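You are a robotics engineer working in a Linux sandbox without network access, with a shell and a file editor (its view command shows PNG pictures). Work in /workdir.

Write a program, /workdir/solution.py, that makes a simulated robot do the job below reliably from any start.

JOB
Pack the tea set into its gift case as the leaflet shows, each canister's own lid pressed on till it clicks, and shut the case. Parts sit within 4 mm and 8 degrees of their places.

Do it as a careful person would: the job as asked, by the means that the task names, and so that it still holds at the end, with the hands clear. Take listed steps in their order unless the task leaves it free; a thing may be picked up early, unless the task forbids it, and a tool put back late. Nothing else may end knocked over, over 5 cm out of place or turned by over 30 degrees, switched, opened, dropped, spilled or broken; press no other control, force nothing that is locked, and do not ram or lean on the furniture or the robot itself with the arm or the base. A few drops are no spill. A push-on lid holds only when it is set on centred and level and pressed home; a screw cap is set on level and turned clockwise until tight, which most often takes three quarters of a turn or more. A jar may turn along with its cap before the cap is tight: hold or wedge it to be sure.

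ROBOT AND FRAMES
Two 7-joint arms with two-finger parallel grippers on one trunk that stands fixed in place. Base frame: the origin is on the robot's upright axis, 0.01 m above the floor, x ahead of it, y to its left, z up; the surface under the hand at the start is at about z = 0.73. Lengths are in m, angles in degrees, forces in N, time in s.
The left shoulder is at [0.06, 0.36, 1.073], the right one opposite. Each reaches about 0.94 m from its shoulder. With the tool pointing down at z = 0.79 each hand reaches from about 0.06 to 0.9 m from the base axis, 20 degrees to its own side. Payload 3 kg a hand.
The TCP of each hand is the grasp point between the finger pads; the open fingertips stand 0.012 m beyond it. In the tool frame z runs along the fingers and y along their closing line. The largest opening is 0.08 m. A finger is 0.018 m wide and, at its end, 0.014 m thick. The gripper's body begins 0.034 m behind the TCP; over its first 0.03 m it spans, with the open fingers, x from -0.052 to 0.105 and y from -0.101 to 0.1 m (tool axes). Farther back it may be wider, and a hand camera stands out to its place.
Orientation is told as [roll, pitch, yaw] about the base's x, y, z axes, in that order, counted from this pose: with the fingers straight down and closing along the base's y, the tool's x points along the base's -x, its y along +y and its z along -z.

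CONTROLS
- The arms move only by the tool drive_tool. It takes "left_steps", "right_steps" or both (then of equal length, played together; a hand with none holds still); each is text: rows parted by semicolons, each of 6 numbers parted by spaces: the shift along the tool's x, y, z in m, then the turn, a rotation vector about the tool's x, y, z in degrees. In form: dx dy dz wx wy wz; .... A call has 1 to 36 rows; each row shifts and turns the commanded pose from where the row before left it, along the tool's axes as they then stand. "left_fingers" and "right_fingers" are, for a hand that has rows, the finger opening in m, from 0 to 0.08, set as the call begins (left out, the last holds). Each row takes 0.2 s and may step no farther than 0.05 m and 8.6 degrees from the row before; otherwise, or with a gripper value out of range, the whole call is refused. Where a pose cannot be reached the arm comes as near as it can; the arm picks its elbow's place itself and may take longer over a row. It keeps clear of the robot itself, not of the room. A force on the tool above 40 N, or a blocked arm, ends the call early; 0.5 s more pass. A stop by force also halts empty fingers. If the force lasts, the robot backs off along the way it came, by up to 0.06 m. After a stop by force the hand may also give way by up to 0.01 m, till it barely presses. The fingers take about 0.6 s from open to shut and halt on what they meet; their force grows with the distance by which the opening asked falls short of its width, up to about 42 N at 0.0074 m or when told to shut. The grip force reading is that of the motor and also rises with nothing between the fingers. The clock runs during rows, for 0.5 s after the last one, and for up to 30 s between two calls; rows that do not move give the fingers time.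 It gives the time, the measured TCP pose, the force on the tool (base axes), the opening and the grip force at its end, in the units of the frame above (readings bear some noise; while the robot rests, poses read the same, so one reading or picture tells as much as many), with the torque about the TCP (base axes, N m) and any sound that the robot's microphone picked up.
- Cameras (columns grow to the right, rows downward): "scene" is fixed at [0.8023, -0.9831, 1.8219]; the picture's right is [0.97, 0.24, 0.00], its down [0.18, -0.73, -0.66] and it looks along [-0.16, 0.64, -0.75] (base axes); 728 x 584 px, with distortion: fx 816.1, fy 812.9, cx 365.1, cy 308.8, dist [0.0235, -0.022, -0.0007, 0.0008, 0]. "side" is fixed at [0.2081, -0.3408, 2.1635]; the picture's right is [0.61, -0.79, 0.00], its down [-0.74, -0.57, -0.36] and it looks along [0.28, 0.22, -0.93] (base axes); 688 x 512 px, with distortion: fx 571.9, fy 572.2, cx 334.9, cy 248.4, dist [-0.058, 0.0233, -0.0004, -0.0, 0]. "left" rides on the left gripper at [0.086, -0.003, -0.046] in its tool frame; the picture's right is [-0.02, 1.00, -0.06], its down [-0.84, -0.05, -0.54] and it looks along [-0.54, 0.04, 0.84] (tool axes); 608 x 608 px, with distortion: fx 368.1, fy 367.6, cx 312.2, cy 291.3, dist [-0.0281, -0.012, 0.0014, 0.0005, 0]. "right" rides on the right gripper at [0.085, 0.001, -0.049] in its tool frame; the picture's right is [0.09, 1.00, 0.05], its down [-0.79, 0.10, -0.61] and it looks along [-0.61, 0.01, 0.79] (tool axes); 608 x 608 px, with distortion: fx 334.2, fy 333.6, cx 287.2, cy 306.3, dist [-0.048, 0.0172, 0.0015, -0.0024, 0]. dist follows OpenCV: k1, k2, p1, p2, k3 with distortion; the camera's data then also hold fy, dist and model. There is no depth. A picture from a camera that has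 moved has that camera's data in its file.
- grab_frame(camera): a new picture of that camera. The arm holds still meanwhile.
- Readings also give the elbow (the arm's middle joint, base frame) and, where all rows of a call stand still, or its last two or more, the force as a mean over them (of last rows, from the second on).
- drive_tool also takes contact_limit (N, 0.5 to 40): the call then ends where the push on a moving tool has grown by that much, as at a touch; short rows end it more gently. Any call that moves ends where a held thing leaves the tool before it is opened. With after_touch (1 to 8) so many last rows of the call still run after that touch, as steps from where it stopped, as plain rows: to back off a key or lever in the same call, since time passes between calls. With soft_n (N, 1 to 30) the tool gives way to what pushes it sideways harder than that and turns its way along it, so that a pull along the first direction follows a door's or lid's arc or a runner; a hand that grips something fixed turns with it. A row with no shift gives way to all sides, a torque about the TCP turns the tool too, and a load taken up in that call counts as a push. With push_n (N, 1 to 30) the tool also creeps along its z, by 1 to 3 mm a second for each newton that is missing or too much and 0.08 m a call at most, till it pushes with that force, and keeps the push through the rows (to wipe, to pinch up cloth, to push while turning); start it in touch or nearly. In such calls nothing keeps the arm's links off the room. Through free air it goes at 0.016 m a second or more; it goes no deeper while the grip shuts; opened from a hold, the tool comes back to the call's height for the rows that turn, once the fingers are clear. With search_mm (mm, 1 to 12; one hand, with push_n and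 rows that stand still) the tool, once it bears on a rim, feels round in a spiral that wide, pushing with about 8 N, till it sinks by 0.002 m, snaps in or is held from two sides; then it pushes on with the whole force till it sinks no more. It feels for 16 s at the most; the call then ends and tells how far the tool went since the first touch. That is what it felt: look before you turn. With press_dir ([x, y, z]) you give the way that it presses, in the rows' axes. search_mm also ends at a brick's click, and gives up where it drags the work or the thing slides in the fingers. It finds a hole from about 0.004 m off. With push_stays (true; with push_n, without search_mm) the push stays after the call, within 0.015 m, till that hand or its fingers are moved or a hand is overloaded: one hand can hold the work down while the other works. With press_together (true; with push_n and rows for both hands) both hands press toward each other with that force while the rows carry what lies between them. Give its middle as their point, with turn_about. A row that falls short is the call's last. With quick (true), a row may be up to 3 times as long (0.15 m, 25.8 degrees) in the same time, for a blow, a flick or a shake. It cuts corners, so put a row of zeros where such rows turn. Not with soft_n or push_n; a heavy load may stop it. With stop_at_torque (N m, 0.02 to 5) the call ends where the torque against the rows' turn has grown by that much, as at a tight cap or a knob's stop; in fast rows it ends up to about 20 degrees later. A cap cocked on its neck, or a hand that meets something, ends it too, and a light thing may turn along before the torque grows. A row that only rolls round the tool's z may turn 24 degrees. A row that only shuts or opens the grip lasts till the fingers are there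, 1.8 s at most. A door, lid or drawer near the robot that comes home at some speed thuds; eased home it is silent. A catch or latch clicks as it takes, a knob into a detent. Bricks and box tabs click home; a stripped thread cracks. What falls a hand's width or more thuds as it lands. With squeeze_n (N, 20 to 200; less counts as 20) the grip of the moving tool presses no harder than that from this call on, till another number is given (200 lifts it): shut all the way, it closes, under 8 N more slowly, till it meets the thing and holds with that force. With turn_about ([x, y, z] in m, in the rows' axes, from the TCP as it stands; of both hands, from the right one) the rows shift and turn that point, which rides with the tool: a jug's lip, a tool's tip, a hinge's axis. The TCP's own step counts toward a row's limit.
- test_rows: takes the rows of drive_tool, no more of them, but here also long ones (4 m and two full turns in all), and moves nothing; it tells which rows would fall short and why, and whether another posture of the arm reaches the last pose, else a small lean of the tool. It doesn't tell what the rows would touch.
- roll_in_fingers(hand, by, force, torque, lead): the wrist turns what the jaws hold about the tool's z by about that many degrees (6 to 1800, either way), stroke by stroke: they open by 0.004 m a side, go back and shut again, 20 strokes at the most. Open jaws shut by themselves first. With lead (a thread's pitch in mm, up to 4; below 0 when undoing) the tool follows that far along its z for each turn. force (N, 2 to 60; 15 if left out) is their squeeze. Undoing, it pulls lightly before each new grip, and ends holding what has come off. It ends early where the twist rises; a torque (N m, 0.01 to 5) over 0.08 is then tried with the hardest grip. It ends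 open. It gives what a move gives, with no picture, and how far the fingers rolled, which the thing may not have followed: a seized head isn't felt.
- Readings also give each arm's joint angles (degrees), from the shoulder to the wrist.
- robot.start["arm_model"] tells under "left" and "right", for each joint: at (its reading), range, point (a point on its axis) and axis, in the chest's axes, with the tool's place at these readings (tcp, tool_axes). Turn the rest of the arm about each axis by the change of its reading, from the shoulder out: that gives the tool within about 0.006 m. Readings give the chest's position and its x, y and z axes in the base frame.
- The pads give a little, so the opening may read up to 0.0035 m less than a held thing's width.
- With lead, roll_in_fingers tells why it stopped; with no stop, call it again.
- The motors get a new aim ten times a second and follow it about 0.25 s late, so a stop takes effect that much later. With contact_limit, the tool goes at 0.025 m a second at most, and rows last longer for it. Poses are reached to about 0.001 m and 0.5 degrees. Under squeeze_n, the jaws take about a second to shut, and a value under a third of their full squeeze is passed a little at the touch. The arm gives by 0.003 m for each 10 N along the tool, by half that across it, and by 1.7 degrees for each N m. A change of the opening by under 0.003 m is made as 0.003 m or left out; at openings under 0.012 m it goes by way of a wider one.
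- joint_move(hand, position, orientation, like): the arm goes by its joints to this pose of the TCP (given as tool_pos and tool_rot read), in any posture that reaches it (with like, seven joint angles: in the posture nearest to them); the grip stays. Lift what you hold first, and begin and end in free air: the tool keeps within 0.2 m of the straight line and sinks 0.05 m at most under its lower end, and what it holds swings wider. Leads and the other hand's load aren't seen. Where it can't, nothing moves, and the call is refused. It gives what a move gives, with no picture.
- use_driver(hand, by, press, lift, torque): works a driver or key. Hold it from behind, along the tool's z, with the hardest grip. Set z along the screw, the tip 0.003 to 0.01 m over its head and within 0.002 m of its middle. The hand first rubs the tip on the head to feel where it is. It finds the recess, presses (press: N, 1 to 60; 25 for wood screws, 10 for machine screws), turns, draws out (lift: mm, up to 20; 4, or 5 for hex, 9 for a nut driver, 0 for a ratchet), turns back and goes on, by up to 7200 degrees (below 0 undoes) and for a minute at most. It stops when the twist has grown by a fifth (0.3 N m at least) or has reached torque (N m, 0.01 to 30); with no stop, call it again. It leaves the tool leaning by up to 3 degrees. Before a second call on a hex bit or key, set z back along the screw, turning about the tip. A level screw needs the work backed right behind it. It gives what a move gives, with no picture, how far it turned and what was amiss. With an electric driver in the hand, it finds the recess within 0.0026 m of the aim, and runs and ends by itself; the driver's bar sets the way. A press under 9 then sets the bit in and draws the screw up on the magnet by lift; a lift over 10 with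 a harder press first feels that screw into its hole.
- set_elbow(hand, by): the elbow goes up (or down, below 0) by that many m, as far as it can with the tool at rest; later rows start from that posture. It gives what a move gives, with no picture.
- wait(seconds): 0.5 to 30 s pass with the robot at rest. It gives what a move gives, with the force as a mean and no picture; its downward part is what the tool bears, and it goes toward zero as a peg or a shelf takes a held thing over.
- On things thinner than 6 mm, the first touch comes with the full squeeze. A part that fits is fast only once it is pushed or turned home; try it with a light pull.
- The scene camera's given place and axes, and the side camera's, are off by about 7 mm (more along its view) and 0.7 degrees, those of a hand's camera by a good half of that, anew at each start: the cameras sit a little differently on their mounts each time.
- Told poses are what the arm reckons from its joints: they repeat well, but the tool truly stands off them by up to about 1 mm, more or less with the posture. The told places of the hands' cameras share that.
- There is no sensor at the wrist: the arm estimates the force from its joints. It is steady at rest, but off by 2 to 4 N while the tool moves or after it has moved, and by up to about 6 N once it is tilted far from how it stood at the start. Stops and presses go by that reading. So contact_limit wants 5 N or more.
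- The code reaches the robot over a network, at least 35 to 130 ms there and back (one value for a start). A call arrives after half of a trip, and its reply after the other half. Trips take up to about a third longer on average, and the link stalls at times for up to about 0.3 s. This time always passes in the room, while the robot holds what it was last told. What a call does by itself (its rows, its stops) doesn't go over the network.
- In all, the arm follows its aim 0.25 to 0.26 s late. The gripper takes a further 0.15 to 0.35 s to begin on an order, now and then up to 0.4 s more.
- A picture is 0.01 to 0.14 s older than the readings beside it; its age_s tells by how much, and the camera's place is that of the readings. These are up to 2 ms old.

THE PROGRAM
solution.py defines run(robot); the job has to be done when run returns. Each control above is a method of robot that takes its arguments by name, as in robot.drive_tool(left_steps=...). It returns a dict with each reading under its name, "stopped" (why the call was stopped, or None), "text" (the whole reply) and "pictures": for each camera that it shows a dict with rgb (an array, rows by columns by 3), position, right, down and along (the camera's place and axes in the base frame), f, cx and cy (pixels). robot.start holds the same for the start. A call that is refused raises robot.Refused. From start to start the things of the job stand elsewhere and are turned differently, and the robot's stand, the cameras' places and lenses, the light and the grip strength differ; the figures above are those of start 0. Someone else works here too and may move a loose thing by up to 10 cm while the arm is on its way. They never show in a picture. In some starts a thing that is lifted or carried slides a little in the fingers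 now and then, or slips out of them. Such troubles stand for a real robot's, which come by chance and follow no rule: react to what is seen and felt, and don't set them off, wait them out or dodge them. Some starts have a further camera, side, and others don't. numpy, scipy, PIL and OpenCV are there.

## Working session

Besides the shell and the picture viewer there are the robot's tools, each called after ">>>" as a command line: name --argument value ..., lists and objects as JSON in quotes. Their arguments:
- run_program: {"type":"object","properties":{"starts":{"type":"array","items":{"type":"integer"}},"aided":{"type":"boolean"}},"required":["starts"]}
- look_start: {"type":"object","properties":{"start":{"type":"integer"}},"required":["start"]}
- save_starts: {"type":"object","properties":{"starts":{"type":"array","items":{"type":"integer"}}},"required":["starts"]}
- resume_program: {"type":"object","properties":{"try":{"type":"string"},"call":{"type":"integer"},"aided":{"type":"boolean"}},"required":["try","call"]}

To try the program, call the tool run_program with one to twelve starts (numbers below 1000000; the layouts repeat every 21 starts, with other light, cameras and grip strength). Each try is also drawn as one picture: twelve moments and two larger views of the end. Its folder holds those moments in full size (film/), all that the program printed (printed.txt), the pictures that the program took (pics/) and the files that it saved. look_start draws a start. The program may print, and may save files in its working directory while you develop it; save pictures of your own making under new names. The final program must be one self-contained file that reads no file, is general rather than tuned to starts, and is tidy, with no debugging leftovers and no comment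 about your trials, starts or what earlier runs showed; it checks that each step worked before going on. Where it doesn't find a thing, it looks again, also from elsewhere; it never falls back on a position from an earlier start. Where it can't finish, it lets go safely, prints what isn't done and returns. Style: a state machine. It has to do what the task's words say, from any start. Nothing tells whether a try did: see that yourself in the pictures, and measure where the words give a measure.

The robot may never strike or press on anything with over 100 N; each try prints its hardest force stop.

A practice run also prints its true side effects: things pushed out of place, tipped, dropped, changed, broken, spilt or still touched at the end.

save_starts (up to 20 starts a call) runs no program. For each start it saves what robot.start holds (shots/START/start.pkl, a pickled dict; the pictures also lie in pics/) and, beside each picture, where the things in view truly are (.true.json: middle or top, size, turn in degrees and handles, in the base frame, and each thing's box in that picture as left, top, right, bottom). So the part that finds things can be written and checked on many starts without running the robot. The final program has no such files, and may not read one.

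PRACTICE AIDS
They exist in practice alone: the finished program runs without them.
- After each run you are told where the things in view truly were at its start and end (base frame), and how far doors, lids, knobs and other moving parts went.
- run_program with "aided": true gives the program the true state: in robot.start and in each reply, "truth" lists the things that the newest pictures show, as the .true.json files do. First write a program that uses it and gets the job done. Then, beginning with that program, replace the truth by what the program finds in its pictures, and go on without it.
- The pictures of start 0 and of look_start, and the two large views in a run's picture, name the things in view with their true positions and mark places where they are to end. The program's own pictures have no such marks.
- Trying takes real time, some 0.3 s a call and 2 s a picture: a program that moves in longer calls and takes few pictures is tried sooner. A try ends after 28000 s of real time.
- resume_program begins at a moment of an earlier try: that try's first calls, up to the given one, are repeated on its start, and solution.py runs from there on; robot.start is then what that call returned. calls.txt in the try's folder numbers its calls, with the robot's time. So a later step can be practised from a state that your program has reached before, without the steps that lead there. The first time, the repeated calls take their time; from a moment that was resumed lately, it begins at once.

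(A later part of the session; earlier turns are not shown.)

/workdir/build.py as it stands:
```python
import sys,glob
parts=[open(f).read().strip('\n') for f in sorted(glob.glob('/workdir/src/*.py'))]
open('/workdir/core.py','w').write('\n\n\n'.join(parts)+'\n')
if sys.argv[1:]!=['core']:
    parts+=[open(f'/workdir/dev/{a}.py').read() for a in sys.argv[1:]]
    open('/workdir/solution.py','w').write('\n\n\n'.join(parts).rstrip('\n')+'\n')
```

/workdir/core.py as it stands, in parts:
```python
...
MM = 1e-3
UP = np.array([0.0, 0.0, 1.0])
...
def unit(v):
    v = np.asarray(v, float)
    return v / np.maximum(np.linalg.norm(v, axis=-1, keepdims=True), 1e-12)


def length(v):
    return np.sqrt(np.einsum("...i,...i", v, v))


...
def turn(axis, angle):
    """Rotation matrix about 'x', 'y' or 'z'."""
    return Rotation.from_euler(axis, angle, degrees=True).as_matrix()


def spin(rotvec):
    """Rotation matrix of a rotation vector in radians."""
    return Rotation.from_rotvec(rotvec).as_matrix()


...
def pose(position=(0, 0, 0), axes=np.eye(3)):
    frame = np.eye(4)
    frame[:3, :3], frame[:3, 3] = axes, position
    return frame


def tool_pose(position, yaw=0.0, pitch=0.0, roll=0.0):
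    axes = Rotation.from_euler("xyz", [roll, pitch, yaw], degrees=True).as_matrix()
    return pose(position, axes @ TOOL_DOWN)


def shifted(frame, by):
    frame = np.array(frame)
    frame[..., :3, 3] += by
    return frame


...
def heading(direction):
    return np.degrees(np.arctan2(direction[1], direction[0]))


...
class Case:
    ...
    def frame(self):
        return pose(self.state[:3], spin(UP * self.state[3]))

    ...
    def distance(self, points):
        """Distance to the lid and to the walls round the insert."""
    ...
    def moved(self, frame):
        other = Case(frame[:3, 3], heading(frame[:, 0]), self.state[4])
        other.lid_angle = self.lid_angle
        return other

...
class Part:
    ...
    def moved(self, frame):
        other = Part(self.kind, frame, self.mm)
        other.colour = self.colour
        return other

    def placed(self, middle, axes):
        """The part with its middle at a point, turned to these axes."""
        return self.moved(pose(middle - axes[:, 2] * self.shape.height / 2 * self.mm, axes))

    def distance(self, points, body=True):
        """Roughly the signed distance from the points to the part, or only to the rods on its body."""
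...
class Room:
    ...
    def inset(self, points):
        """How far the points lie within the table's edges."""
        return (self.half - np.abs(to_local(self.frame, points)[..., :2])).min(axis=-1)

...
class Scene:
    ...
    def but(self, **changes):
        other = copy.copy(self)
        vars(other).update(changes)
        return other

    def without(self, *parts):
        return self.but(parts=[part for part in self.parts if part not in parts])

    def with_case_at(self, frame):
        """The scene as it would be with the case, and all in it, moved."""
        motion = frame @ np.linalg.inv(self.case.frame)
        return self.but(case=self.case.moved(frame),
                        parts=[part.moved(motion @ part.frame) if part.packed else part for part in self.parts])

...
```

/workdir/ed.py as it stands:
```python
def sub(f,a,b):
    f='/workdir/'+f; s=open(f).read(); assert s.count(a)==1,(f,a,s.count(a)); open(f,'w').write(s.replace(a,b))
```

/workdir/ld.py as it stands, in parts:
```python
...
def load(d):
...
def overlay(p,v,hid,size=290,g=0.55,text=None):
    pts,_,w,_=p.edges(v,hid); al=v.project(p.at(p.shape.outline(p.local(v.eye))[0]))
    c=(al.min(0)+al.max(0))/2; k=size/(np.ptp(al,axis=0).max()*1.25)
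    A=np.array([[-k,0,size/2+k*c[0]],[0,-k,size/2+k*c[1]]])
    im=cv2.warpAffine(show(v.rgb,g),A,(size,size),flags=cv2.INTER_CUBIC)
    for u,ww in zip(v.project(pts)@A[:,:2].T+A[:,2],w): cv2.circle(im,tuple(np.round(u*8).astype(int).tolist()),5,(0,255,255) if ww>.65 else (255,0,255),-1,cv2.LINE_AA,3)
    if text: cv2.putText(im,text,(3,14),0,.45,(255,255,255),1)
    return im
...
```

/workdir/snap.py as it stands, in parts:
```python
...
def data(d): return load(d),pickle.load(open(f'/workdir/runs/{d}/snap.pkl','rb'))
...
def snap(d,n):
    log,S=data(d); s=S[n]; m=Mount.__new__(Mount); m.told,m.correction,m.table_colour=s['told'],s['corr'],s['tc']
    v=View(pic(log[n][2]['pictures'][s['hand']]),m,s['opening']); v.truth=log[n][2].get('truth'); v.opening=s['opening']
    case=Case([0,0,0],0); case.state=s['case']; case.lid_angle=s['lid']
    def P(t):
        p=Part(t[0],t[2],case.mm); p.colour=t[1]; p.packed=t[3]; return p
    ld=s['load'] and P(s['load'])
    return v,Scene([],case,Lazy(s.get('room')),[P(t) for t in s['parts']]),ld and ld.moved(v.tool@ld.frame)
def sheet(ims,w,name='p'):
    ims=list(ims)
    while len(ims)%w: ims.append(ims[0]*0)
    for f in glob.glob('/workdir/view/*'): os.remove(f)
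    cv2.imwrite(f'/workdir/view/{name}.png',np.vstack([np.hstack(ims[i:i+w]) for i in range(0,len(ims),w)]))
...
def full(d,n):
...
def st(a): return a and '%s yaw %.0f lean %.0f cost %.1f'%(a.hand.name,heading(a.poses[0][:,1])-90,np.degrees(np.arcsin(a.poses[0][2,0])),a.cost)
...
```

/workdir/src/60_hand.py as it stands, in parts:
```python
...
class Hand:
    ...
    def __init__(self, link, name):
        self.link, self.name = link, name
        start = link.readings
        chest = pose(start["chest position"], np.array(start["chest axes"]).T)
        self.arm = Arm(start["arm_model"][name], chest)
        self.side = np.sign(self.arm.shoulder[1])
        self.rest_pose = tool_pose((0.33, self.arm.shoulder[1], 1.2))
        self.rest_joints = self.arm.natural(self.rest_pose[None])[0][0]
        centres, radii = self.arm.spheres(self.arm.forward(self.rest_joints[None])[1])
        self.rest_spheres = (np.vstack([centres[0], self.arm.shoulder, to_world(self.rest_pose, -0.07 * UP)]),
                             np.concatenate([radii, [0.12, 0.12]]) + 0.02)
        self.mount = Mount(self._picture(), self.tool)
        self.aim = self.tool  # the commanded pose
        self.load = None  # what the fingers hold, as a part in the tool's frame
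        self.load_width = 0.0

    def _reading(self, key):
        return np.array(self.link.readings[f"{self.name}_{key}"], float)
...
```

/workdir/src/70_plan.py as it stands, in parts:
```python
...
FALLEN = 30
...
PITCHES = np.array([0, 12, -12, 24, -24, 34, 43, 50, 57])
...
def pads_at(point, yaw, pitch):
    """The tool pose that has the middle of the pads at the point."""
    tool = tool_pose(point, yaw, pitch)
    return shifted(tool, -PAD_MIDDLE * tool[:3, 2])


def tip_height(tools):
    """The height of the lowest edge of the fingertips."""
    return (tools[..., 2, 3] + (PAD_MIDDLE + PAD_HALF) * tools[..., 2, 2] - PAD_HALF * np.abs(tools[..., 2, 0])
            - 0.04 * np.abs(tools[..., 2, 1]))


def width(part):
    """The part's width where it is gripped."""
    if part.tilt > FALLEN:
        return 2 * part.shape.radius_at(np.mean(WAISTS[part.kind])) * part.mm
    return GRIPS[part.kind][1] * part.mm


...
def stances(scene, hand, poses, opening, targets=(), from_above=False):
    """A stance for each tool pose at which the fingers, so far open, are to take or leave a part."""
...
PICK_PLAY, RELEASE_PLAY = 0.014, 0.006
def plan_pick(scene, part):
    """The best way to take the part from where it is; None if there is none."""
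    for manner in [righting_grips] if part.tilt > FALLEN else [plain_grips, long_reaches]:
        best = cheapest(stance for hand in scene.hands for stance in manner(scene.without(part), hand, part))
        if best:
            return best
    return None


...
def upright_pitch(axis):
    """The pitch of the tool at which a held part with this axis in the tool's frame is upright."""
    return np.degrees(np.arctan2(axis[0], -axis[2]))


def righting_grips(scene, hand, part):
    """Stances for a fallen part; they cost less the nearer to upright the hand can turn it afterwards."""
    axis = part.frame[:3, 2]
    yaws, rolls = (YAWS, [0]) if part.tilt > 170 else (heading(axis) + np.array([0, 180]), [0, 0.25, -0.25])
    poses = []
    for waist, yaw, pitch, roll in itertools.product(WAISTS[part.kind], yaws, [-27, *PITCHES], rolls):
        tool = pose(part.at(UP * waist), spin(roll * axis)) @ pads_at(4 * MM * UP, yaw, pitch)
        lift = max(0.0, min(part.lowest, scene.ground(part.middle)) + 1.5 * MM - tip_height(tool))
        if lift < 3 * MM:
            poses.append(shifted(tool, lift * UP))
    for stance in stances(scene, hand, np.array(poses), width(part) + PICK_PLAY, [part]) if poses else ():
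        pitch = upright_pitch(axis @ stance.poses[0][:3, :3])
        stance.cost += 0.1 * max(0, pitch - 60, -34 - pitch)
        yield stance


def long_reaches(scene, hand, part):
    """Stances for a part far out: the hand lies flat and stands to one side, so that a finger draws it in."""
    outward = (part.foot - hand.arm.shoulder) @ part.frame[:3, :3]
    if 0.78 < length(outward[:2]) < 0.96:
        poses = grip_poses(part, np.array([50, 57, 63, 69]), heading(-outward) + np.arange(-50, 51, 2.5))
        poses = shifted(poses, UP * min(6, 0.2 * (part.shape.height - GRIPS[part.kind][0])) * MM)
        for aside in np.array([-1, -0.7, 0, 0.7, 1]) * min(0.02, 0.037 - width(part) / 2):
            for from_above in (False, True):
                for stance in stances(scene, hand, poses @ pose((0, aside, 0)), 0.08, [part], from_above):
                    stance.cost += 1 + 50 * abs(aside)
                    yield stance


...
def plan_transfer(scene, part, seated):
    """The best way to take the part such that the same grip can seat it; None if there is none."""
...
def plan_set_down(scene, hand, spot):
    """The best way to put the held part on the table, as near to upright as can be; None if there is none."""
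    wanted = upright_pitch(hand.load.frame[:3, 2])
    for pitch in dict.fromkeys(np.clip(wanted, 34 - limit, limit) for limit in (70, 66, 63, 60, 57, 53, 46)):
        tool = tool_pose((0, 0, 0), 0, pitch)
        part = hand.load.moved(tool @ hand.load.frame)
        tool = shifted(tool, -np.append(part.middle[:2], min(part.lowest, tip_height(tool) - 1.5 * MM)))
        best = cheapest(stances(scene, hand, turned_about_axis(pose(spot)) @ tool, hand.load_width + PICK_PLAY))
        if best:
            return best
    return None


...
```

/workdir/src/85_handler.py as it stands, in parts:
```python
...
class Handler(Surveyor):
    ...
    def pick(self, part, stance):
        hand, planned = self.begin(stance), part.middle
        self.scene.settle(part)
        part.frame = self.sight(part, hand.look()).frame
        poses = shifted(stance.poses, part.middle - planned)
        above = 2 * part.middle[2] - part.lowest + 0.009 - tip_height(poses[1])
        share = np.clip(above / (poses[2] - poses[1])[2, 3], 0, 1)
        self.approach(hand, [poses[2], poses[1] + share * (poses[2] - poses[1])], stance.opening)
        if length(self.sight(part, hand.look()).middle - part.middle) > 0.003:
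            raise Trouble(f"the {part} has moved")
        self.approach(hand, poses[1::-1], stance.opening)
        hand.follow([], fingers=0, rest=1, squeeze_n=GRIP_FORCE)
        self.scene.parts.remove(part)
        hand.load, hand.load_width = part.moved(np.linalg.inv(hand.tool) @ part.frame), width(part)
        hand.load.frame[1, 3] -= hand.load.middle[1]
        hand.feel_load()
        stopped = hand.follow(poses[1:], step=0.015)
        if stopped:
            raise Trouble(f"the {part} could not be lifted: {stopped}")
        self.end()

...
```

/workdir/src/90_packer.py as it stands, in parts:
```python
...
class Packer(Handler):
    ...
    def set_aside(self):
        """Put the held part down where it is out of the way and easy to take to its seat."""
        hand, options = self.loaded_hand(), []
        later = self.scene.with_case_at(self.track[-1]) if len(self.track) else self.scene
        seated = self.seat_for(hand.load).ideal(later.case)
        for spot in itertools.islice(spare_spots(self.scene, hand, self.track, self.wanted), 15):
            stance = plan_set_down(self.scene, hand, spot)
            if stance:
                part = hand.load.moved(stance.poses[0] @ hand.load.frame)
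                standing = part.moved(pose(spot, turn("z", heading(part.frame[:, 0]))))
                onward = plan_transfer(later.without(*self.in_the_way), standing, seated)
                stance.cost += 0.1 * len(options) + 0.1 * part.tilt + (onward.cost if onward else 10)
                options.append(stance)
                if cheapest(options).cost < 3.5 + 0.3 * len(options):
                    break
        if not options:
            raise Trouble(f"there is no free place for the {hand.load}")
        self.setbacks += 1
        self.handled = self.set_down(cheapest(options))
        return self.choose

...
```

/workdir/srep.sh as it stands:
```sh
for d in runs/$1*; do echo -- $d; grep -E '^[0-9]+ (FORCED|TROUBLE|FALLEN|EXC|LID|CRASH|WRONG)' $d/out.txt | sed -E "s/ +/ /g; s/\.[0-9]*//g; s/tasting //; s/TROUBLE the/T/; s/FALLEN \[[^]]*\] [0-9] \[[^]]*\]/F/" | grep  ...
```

>>> run_program --starts '[59,60,61,64,65]' --aided true

```text
start 59: the simulator could not run this start; take another

start 60: the program ran to its end; ended at 1329 s after 708 calls; force stops 0; side effects: none; picture: runs/025_start60/film.png
truly, at the start (base frame, m): wooden gift case middle [0.659, -0.093, 0.757], turned -81.0 degrees; small clay teapot middle [0.589, 0.345, 0.765], turned 163.0 degrees; small clay lid middle [0.785, -0.388, 0.754], turned -102.0 degrees; green serving beaker middle [0.899, -0.039, 0.768], turned -161.0 degrees; tea strainer middle [0.623, -0.384, 0.755], turned 29.0 degrees; white tasting cup middle [0.488, -0.344, 0.762], turned 21.0 degrees; white tasting cup middle [0.429, -0.087, 0.762], turned 168.0 degrees; white tasting cup middle [0.416, 0.197, 0.762], turned 6.0 degrees; green tasting cup middle [0.715, 0.238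, 0.762], turned -118.0 degrees; green tasting cup middle [0.746, 0.122, 0.762], turned 99.0 degrees; green tasting cup middle [0.425, -0.161, 0.762], turned 27.0 degrees; red tea canister middle [0.911, -0.154, 0.77], turned -142.0 degrees; black tea canister middle [0.812, 0.221, 0.77], turned 42.0 degrees; blue tea canister middle [0.621, -0.288, 0.77], turned 107.0 degrees; red canister lid middle [0.368, -0.375, 0.75], turned 49.0 degrees; black canister lid middle [0.48, 0.089, 0.75], turned 44.0 degrees
truly, at the end (base frame, m): wooden gift case middle [0.579, 0.026, 0.757], turned -51.0 degrees; small clay teapot middle [0.581, 0.124, 0.774], turned -51.0 degrees; small clay lid middle [0.581, 0.124, 0.803], turned -64.0 degrees; green serving beaker middle [0.652, 0.038, 0.778], turned -113.0 degrees; tea strainer middle [0.652, 0.038, 0.799], turned 108.0 degrees; white tasting cup middle [0.589, -0.005, 0.771], turned 19.0 degrees; white tasting cup middle [0.547, 0.047, 0.771], turned -125.0 degrees; white tasting cup middle [0.505, 0.101, 0.771], turned -85.0 degrees; green tasting cup middle [0.539, -0.044, 0.771], turned 160.0 degrees; green tasting cup middle [0.499, 0.007, 0.771], turned 27.0 degrees; green tasting cup middle [0.455, 0.061, 0.771], turned -4.0 degrees; red tea canister middle [0.699, -0.014, 0.78], turned 126.0 degrees; black tea canister middle [0.645, -0.056, 0.78], turned 40.0 degrees; blue tea canister middle [0.59, -0.099, 0.78], turned 86.0 degrees; red canister lid middle [0.699, -0.014, 0.806], turned -153.0 degrees; black canister lid middle [0.645, -0.056, 0.806], turned -171.0 degrees

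start 61: the program ran to its end; ended at 1058 s after 519 calls; force stops 0; side effects: none; picture: runs/025_start61/film.png
truly, at the start (base frame, m): wooden gift case middle [0.63, -0.045, 0.75], turned -94.0 degrees; small clay teapot middle [0.563, 0.198, 0.758], turned -84.0 degrees; small clay lid middle [0.732, 0.34, 0.746], turned -4.0 degrees; green serving beaker middle [0.76, 0.215, 0.762], turned -116.0 degrees; tea strainer middle [0.499, -0.435, 0.747], turned -115.0 degrees; white tasting cup middle [0.653, 0.183, 0.755], turned -113.0 degrees; white tasting cup middle [0.33, -0.217, 0.755], turned 128.0 degrees; white tasting cup middle [0.457, 0.305, 0.755], turned 79.0 degrees; green tasting cup middle [0.604, 0.344, 0.755], turned 5.0 degrees; green tasting cup middle [0.854, -0.057, 0.755], turned -146.0 degrees; green tasting cup middle [0.425, 0.086, 0.755], turned 118.0 degrees; red tea canister middle [0.808, -0.359, 0.764], turned -74.0 degrees; black tea canister middle [0.36, 0.088, 0.764], turned -136.0 degrees; blue tea canister middle [0.719, -0.253, 0.764], turned -129.0 degrees; red canister lid middle [0.852, -0.226, 0.742], turned -163.0 degrees; black canister lid middle [0.433, -0.126, 0.742], turned -27.0 degrees
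truly, at the end (base frame, m): wooden gift case middle [0.59, 0.114, 0.75], turned -79.0 degrees; small clay teapot middle [0.817, 0.395, 0.767], turned 65.0 degrees; small clay lid middle [0.732, 0.34, 0.746], turned -4.0 degrees; green serving beaker middle [0.666, 0.088, 0.772], turned -106.0 degrees; tea strainer middle [0.499, -0.435, 0.747], turned -115.0 degrees; white tasting cup middle [0.344, -0.029, 0.755], turned -143.0 degrees; white tasting cup middle [0.33, -0.217, 0.755], turned 128.0 degrees; white tasting cup middle [0.457, 0.305, 0.755], turned 79.0 degrees; green tasting cup middle [0.604, 0.344, 0.755], turned 5.0 degrees; green tasting cup middle [0.854, -0.057, 0.755], turned -146.0 degrees; green tasting cup middle [0.425, 0.086, 0.755], turned 118.0 degrees; red tea canister middle [0.808, -0.359, 0.764], turned -74.0 degrees; black tea canister middle [0.36, 0.088, 0.764], turned -136.0 degrees; blue tea canister middle [0.719, -0.253, 0.764], turned -129.0 degrees; red canister lid middle [0.852, -0.226, 0.742], turned -163.0 degrees; black canister lid middle [0.433, -0.126, 0.742], turned -27.0 degrees
Not done: no hand can get at the teapot. Not packed: teapot, strainer, clay lid, white cup, white cup, white cup, green cup, green cup, green cup, red canister, black canister, blue canister, red lid, black lid, blue lid. The case is not shut.

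start 64: the program ran to its end; ended at 1348 s after 721 calls; force stops 0; side effects: none; picture: runs/025_start64/film.png
truly, at the start (base frame, m): wooden gift case middle [0.499, 0.17, 0.751], turned -16.0 degrees; small clay teapot middle [0.638, 0.552, 0.759], turned -102.0 degrees; small clay lid middle [0.512, 0.439, 0.747], turned -139.0 degrees; green serving beaker middle [0.685, -0.154, 0.763], turned 90.0 degrees; tea strainer middle [0.474, 0.513, 0.749], turned 47.0 degrees; white tasting cup middle [0.72, 0.198, 0.756], turned -59.0 degrees; white tasting cup middle [0.808, 0.272, 0.756], turned 44.0 degrees; white tasting cup middle [0.6, -0.036, 0.756], turned -88.0 degrees; green tasting cup middle [0.801, 0.1, 0.756], turned -151.0 degrees; green tasting cup middle [0.699, -0.066, 0.756], turned 157.0 degrees; green tasting cup middle [0.346, 0.514, 0.756], turned 149.0 degrees; red tea canister middle [0.601, -0.2, 0.765], turned 46.0 degrees; black tea canister middle [0.572, 0.513, 0.765], turned 2.0 degrees; blue tea canister middle [0.567, 0.663, 0.765], turned 165.0 degrees; red canister lid middle [0.394, -0.091, 0.743], turned -23.0 degrees; black canister lid middle [0.84, 0.039, 0.743], turned -125.0 degrees
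truly, at the end (base frame, m): wooden gift case middle [0.5, 0.169, 0.751], turned -16.0 degrees; small clay teapot middle [0.44, 0.256, 0.77], turned -16.0 degrees; small clay lid middle [0.44, 0.256, 0.801], turned 125.0 degrees; green serving beaker middle [0.557, 0.225, 0.773], turned 115.0 degrees; tea strainer middle [0.558, 0.225, 0.797], turned -99.0 degrees; white tasting cup middle [0.458, 0.168, 0.766], turned -55.0 degrees; white tasting cup middle [0.529, 0.148, 0.766], turned 68.0 degrees; white tasting cup middle [0.387, 0.187, 0.766], turned -144.0 degrees; green tasting cup middle [0.439, 0.101, 0.766], turned 153.0 degrees; green tasting cup middle [0.37, 0.12, 0.766], turned -109.0 degrees; green tasting cup middle [0.51, 0.082, 0.766], turned 93.0 degrees; red tea canister middle [0.632, 0.21, 0.775], turned 130.0 degrees; black tea canister middle [0.611, 0.138, 0.775], turned -67.0 degrees; blue tea canister middle [0.59, 0.065, 0.775], turned 138.0 degrees; red canister lid middle [0.632, 0.21, 0.804], turned -87.0 degrees; black canister lid middle [0.611, 0.138, 0.804], turned 129.0 degrees

start 65: the program ran to its end; ended at 839 s after 474 calls; force stops 0; side effects: none; picture: runs/025_start65/film.png
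truly, at the start (base frame, m): wooden gift case middle [0.719, 0.082, 0.749], turned 4.0 degrees; small clay teapot middle [0.434, 0.29, 0.758], turned 107.0 degrees; small clay lid middle [0.592, 0.556, 0.745], turned 71.0 degrees; green serving beaker middle [0.441, 0.125, 0.761], turned -4.0 degrees; tea strainer middle [0.57, 0.469, 0.747], turned -157.0 degrees; white tasting cup middle [0.567, -0.105, 0.754], turned 11.0 degrees; white tasting cup middle [0.72, 0.333, 0.754], turned -129.0 degrees; white tasting cup middle [0.756, 0.481, 0.754], turned -133.0 degrees; green tasting cup middle [0.617, -0.208, 0.754], turned 75.0 degrees; green tasting cup middle [0.728, 0.4, 0.754], turned 18.0 degrees; green tasting cup middle [0.829, 0.303, 0.754], turned -67.0 degrees; red tea canister middle [0.505, -0.306, 0.763], turned 124.0 degrees; black tea canister middle [0.855, -0.094, 0.763], turned 14.0 degrees; blue tea canister middle [0.657, 0.388, 0.763], turned 62.0 degrees; red canister lid middle [0.49, -0.038, 0.741], turned -121.0 degrees; black canister lid middle [0.395, -0.016, 0.741], turned 53.0 degrees
truly, at the end (base frame, m): wooden gift case middle [0.439, -0.038, 0.749], turned 4.0 degrees; small clay teapot middle [0.769, -0.43, 0.769], turned 137.0 degrees; small clay lid middle [0.592, 0.556, 0.745], turned 71.0 degrees; green serving beaker middle [0.475, 0.036, 0.772], turned 30.0 degrees; tea strainer middle [0.57, 0.469, 0.747], turned -157.0 degrees; white tasting cup middle [0.479, 0.554, 0.754], turned 101.0 degrees; white tasting cup middle [0.72, 0.333, 0.754], turned -129.0 degrees; white tasting cup middle [0.756, 0.481, 0.754], turned -133.0 degrees; green tasting cup middle [0.617, -0.208, 0.754], turned 75.0 degrees;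 green tasting cup middle [0.728, 0.4, 0.754], turned 18.0 degrees; green tasting cup middle [0.829, 0.303, 0.754], turned -67.0 degrees; red tea canister middle [0.505, -0.306, 0.763], turned 124.0 degrees; black tea canister middle [0.855, -0.094, 0.763], turned 14.0 degrees; blue tea canister middle [0.657, 0.388, 0.763], turned 62.0 degrees; red canister lid middle [0.405, -0.285, 0.741], turned -161.0 degrees; black canister lid middle [0.404, 0.434, 0.741], turned 133.0 degrees
Not done: no hand can get at the teapot. Not packed: teapot, strainer, clay lid, white cup, white cup, white cup, green cup, green cup, green cup, red canister, black canister, blue canister, red lid, black lid, blue lid. The case is not shut.
```

```bash
cd /workdir; bash srep.sh 025 9; cat > t8.py <<'E'
from t3 import *
I=[]
for run in ('025_start61','025_start65'):
    n=[int(l.split()[0]) for l in open(f'runs/{run}/out.txt') if 'FALLEN' in l and '] teapot' in l][-1]
    log,S=data(run); ns=[m for m in S if m<=n and S[m]['fr']=='look_at'][-4:]
    V=[snap(run,m)[0] for m in ns]; s=full(run,min(m for m in S if m>n)); p=s.parts[-1]
    print(run,n,p.frame[:3,:3].T*10,[length((p.middle-h.arm.shoulder)[:2]).round(2) for h in s.hands],s.room.inset(p.middle),s.room.distance(p.middle))
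    I+=[overlay(p,v,s.without(p).hides,200,.8) for v in V]
sheet(I,4)
E
python3 t8.py
```

```text
-- runs/025_start60
62 FORCED table black lid [480 89 882]
117 F lid [456 -54 749] tilt 180 ev 118
576 F lid [372 229 763] tilt 90 ev 59 black canister lid [-0 -0 -0] 90
606 F lid [360 239 750] tilt 0 ev 118 black canister lid [-0 -0 -0] 0
707 LID 0
-- runs/025_start61
92 FORCED table teapot [563 198 931]
152 F teapot [671 242 766] tilt 124 ev 54 small clay teapot [-1 -0 0] 122
179 F teapot [693 447 758] tilt 0 ev 108 small clay teapot [-0 -0 -0] 0
236 FORCED table teapot [707 444 917]
284 F teapot [817 395 766] tilt 123 ev 71 small clay teapot [-0 -0 0] 122
284 TROUBLE no hand can get at the teapot
310 TROUBLE no hand can get at the teapot
336 TROUBLE no hand can get at the teapot
362 TROUBLE no hand can get at the teapot
-- runs/025_start64
390 FORCED case blue canister [574 39 909]
450 F canister [593 76 783] tilt 64 ev 78 blue tea canister [-0 0 -0] 64
497 FORCED table red lid [393 -91 875]
534 F lid [300 22 743] tilt 180 ev 162 red canister lid [-0 -0 -0] 180
558 F lid [376 -84 758] tilt 90 ev 100 red canister lid [-0 -0 -1] 90
586 F lid [ 347 -103 743] tilt 0 ev 159 red canister lid [-0 -0 -0] 0
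720 LID 0
-- runs/025_start65
197 FORCED table teapot [ 705 -419 923]
238 F teapot [ 768 -430 768] tilt 92 ev 91 small clay teapot [0 0 0] 90
238 TROUBLE no hand can get at the teapot
265 TROUBLE no hand can get at the teapot
291 TROUBLE no hand can get at the teapot
317 TROUBLE no hand can get at the teapot
343 TROUBLE no hand can get at the teapot
369 TROUBLE no hand can get at the teapot
395 TROUBLE no hand can get at the teapot
025_start61 284 [[ 4.   8.5 -3.4]
 [ 6.5 -0.   7.6]
 [ 6.4 -5.3 -5.5]] [np.float64(0.76), np.float64(1.07)] 0.1899168889297541 0.038356877863407135
025_start65 238 [[-6.6  6.1 -4.4]
 [-2.9  3.3  9. ]
 [ 6.9  7.2 -0.4]] [np.float64(1.06), np.float64(0.71)] 0.05852581630577891 0.06720806658267975
```

View /workdir/view/p.png

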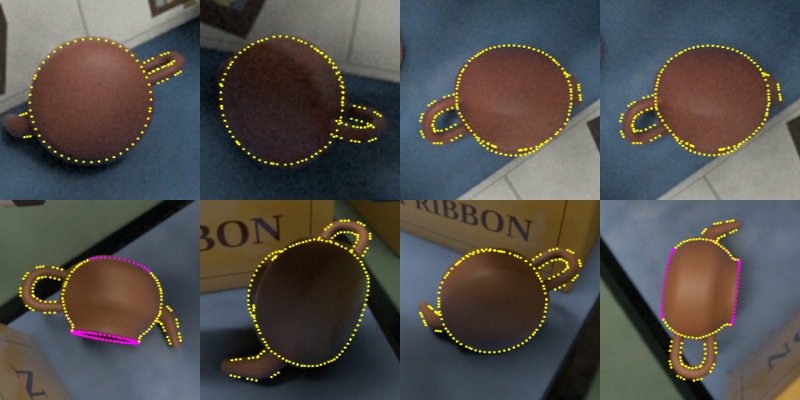

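```bash
cd /workdir && python3 - <<'E'
from ed import sub
sub('src/70_plan.py',"[0, 0.25, -0.25])","[0, 0.25, -0.25, 0.5, -0.5])")
E
python3 build.py core; cat > t8.py <<'E'
from snap import *
import sys
s=full('025_start65',max(m for m in data('025_start65')[1] if m<=238)); s=s.without(*s.parts).with_case_at(shifted(s.case.frame,(5,0,0)))
A={'t90':np.array([[-6.6,6.1,-4.4],[-2.9,3.3,9],[6.9,7.2,-.4]]).T/10,'t122':np.array([[4,8.5,-3.4],[6.5,0,7.6],[6.4,-5.3,-5.5]]).T/10}
A={k:('teapot',turn('z',-heading(a[:,2]))@Rotation.from_matrix(a).as_matrix()) for k,a in A.items()}
for k,t in (('cup',81),('canister',90),('strainer',59),('strainer',180),('clay lid',141),('cup',180),('lid',180)): A[f'{k}{t}']=(k,turn('y',t))
sh=s.hands[1].arm.shoulder
for name,(k,a) in A.items():
    out=[]
    for r in (.55,.72,.8,.86):
        o=''
        for yaw in range(0,360,30):
            p=Part(k,pose(),s.case.mm).placed(np.array([sh[0]+np.sqrt(r*r-.3**2),sh[1]+.3,0]),turn('z',yaw+np.degrees(np.arcsin(.3/r)))@a); p.frame=shifted(p.frame,UP*(s.case.table-p.lowest))
            b=plan_pick(s.but(parts=[p]),p); o+='.' if not b else 'e' if abs(b.poses[0][:3,1]@p.frame[:3,2])>.7 else str(min(9,int(b.cost)))
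        out.append(o)
    print(f'{name:12}',*out,flush=True)
E
time python3 t8.py
```

```text
t90          999999999999 99.....999.9 ........99.9 ..........9.
t122         999999999999 999...999999 9.......9999 ..........9.
cup81        111211121111 211111111122 422111222544 85.323226669
canister90   122222222211 222222222233 542222233544 .9.523.3.779
strainer59   000000011111 111100000011 311111112222 6562122.3448
strainer180  999999999999 999999999999 999999999999 999999999999
clay lid141  777777777777 777777777788 997777888999 ....88.....9
cup180       999999999999 999999999999 999999999999 999999999999
lid180       999999999999 999999999999 999999999999 999999999999
real	0m51.944s
user	0m50.948s
sys	0m0.139s
```

```bash
cd /workdir && python3 - <<'E'
from ed import sub
sub('src/70_plan.py','''def width(part):
    """The part's width where it is gripped."""
    if part.tilt > FALLEN:
''','''def width(part, endwise=False):
    """The part's width where it is gripped."""
    if endwise:
        return part.shape.height * part.mm
    if part.tilt > FALLEN:
''')
sub('src/70_plan.py',"[righting_grips] if","[righting_grips, end_grips] if")
sub('src/70_plan.py','''def long_reaches(''','''def end_grips(scene, hand, part):
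    """Stances that take a lying part by its foot and rim, to bring it to where it can be righted."""
    axis = part.frame[:3, 2]
    slope = pose(part.middle, spin(unit(np.cross(axis, UP)) * np.arcsin(np.clip(axis[2], -1, 1))))
    poses = [slope @ pads_at(0.85 * part.shape.top[1][-1] * part.mm * UP, heading(axis) + aside, pitch)
             for aside in (90, -90) for pitch in PITCHES]
    if abs(axis[2]) < 0.6 and part.kind != "clay lid":
        for stance in stances(scene, hand, np.array(poses), width(part, True) + PICK_PLAY, [part]):
            stance.cost += 20
            yield stance


def held_endwise(load):
    return abs(load.frame[1, 2]) > 0.7


def long_reaches(''')
sub('src/70_plan.py','''    wanted = upright_pitch(hand.load.frame[:3, 2])
    for pitch in dict.fromkeys(np.clip(wanted, 34 - limit, limit) for limit in (70, 66, 63, 60, 57, 53, 46)):
        tool = tool_pose((0, 0, 0), 0, pitch)
''','''    wanted = upright_pitch(hand.load.frame[:3, 2])
    pitches = dict.fromkeys(np.clip(wanted, 34 - limit, limit) for limit in (70, 66, 63, 60, 57, 53, 46))
    righting = [tool_pose((0, 0, 0), 0, pitch) for pitch in pitches]
    for tool in [pose(axes=hand.taken_at[:3, :3])] if held_endwise(hand.load) else righting:
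''')
sub('src/60_hand.py','''        self.load_width = 0.0
''','''        self.load_width = 0.0
        self.taken_at = None  # the tool's pose when the load was gripped
''')
sub('src/85_handler.py','''        hand.load, hand.load_width = part.moved(np.linalg.inv(hand.tool) @ part.frame), width(part)
''','''        hand.load, hand.taken_at = part.moved(np.linalg.inv(hand.tool) @ part.frame), hand.tool
        hand.load_width = width(part, held_endwise(hand.load))
''')
sub('src/90_packer.py','''                onward = plan_transfer(later.without(*self.in_the_way), standing, seated)
                stance.cost += 0.1 * len(options) + 0.1 * part.tilt + (onward.cost if onward else 10)
''','''                onward = plan_pick(later, part) if part.tilt > 50 else plan_transfer(later, standing, seated)
                stance.cost += 0.1 * len(options) + 0.1 * part.tilt + (onward.cost if onward else 10 + 0.3 * part.tilt)
''')
sub('src/90_packer.py','''        later = self.scene.with_case_at(self.track[-1]) if len(self.track) else self.scene
''','''        later = (self.scene.with_case_at(self.track[-1]) if len(self.track) else self.scene).without(*self.in_the_way)
''')
E
python3 build.py core; time python3 t8.py | head -5; cat > t9.py <<'E'
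from snap import *
for run in ('025_start61','025_start65'):
    n=[int(l.split()[0]) for l in open(f'runs/{run}/out.txt') if 'FALLEN' in l and '] teapot' in l][-1]
    log,S=data(run); s=full(run,min(m for m in S if m>n)); print(st(plan_pick(s,s.parts[-1])))
E
python3 t9.py
```

```text
t90          999999999999 99eeeee999e9 eee.eeee99.9 ..........9.
t122         999999999999 999eee999999 9.eeeeee9999 ..eeeee...9.
cup81        111211121111 211111111122 422111222544 85.323226669
canister90   122222222211 222222222233 542222233544 .9.523.3.779
strainer59   000000011111 111100000011 311111112222 6562122.3448
None
NoneTraceback (most recent call last):
  File "/workdir/t8.py", line 16, in <module>
    print(f'{name:12}',*out,flush=True)
    ~~~~~^^^^^^^^^^^^^^^^^^^^^^^^^^^^^^
BrokenPipeError: [Errno 32] Broken pipe
Exception ignored on flushing sys.stdout:
BrokenPipeError: [Errno 32] Broken pipe

real	0m23.913s
user	0m23.921s
sys	0m0.123s
```

```bash
cd /workdir && python3 - <<'E'
from ed import sub
s=open('src/70_plan.py').read(); a=s.index('def end_grips'); b=s.index('def long_reaches')
open('src/70_plan.py','w').write(s[:a]+'''def makeshift_grips(scene, hand, part):
    """Stances that take a lying part askew or by its two ends, to bring it to where it can be righted."""
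    axis = part.frame[:3, 2]
    if abs(axis[2]) > 0.6 or part.kind == "clay lid":
        return
    slope = pose(part.middle, spin(unit(np.cross(axis, UP)) * np.arcsin(axis[2])))
    for endwise, skew in itertools.product((False, True), (0, 15, -15, 30, -30)):
        over_axis = (0.85 * part.shape.top[1][-1] if endwise else 4) * part.mm * UP
        poses = [slope @ pads_at(over_axis, heading(axis) + 90 * endwise + flip + skew, pitch)
                 for flip in (0, 180) for pitch in range(-60, 91, 10)]
        poses = np.array([tool for tool in poses if tip_height(tool) > part.lowest + 1.5 * MM])
        for stance in stances(scene, hand, poses, width(part, endwise) + PICK_PLAY + abs(skew) * MM / 2, [part]):
            stance.cost += 20 + 0.03 * abs(skew)
            yield stance


'''+s[b:])
sub('src/70_plan.py',"righting_grips, end_grips","righting_grips, makeshift_grips")
sub('src/70_plan.py',"[pose(axes=hand.taken_at[:3, :3])] if held_endwise(hand.load) else righting:","righting if abs(hand.load.frame[1, 2]) < 0.2 else [pose(axes=hand.taken_at[:3, :3])]:")
sub('src/85_handler.py',"held_endwise(hand.load))","endwise=abs(hand.load.frame[1, 2]) > 0.7)")
E
python3 build.py core; python3 t9.py; sed -i 's/,(.strainer.,180).*(.lid.,180))/)/' t8.py; python3 t8.py
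```

```text
None
right yaw -14 lean -9 cost 22.1
t90          999999999999 99eeeee999e9 eeeeeeee99e9 .ee....ee.9.
t122         999999999999 999eee999999 9eeeeeee9999 .eeeeeeee.9.
cup81        111211121111 211111111122 422111222544 85e323226669
canister90   122222222211 222222222233 542222233544 .9e523.3e779
strainer59   000000011111 111100000011 311111112222 6562122e3448
```

```bash
cd /workdir && ls && wc -l src/*
```

```text
ba0.pkl
ba0.py
bak
base.py
block.py
build.py
calls.py
core.py
dev
ed.py
f1.txt
f2.txt
feas.py
geo0.py
ld.py
mont.py
pic.py
pics
prof.py
prof2.py
prof3.py
rep.py
runs
sc.py
shots
snap.py
solution.py
src
srep.sh
start0
t1.py
t2.py
t3.py
t4.py
t5.py
t6.py
t7.py
t8.py
t9.py
tr.py
view
   123 src/00_head.py
   160 src/10_view.py
   238 src/20_case.py
   261 src/30_parts.py
   355 src/40_search.py
    99 src/50_arm.py
   112 src/60_hand.py
   147 src/65_scene.py
   419 src/70_plan.py
   198 src/80_worker.py
   209 src/85_handler.py
   294 src/90_packer.py
  2615 total
```

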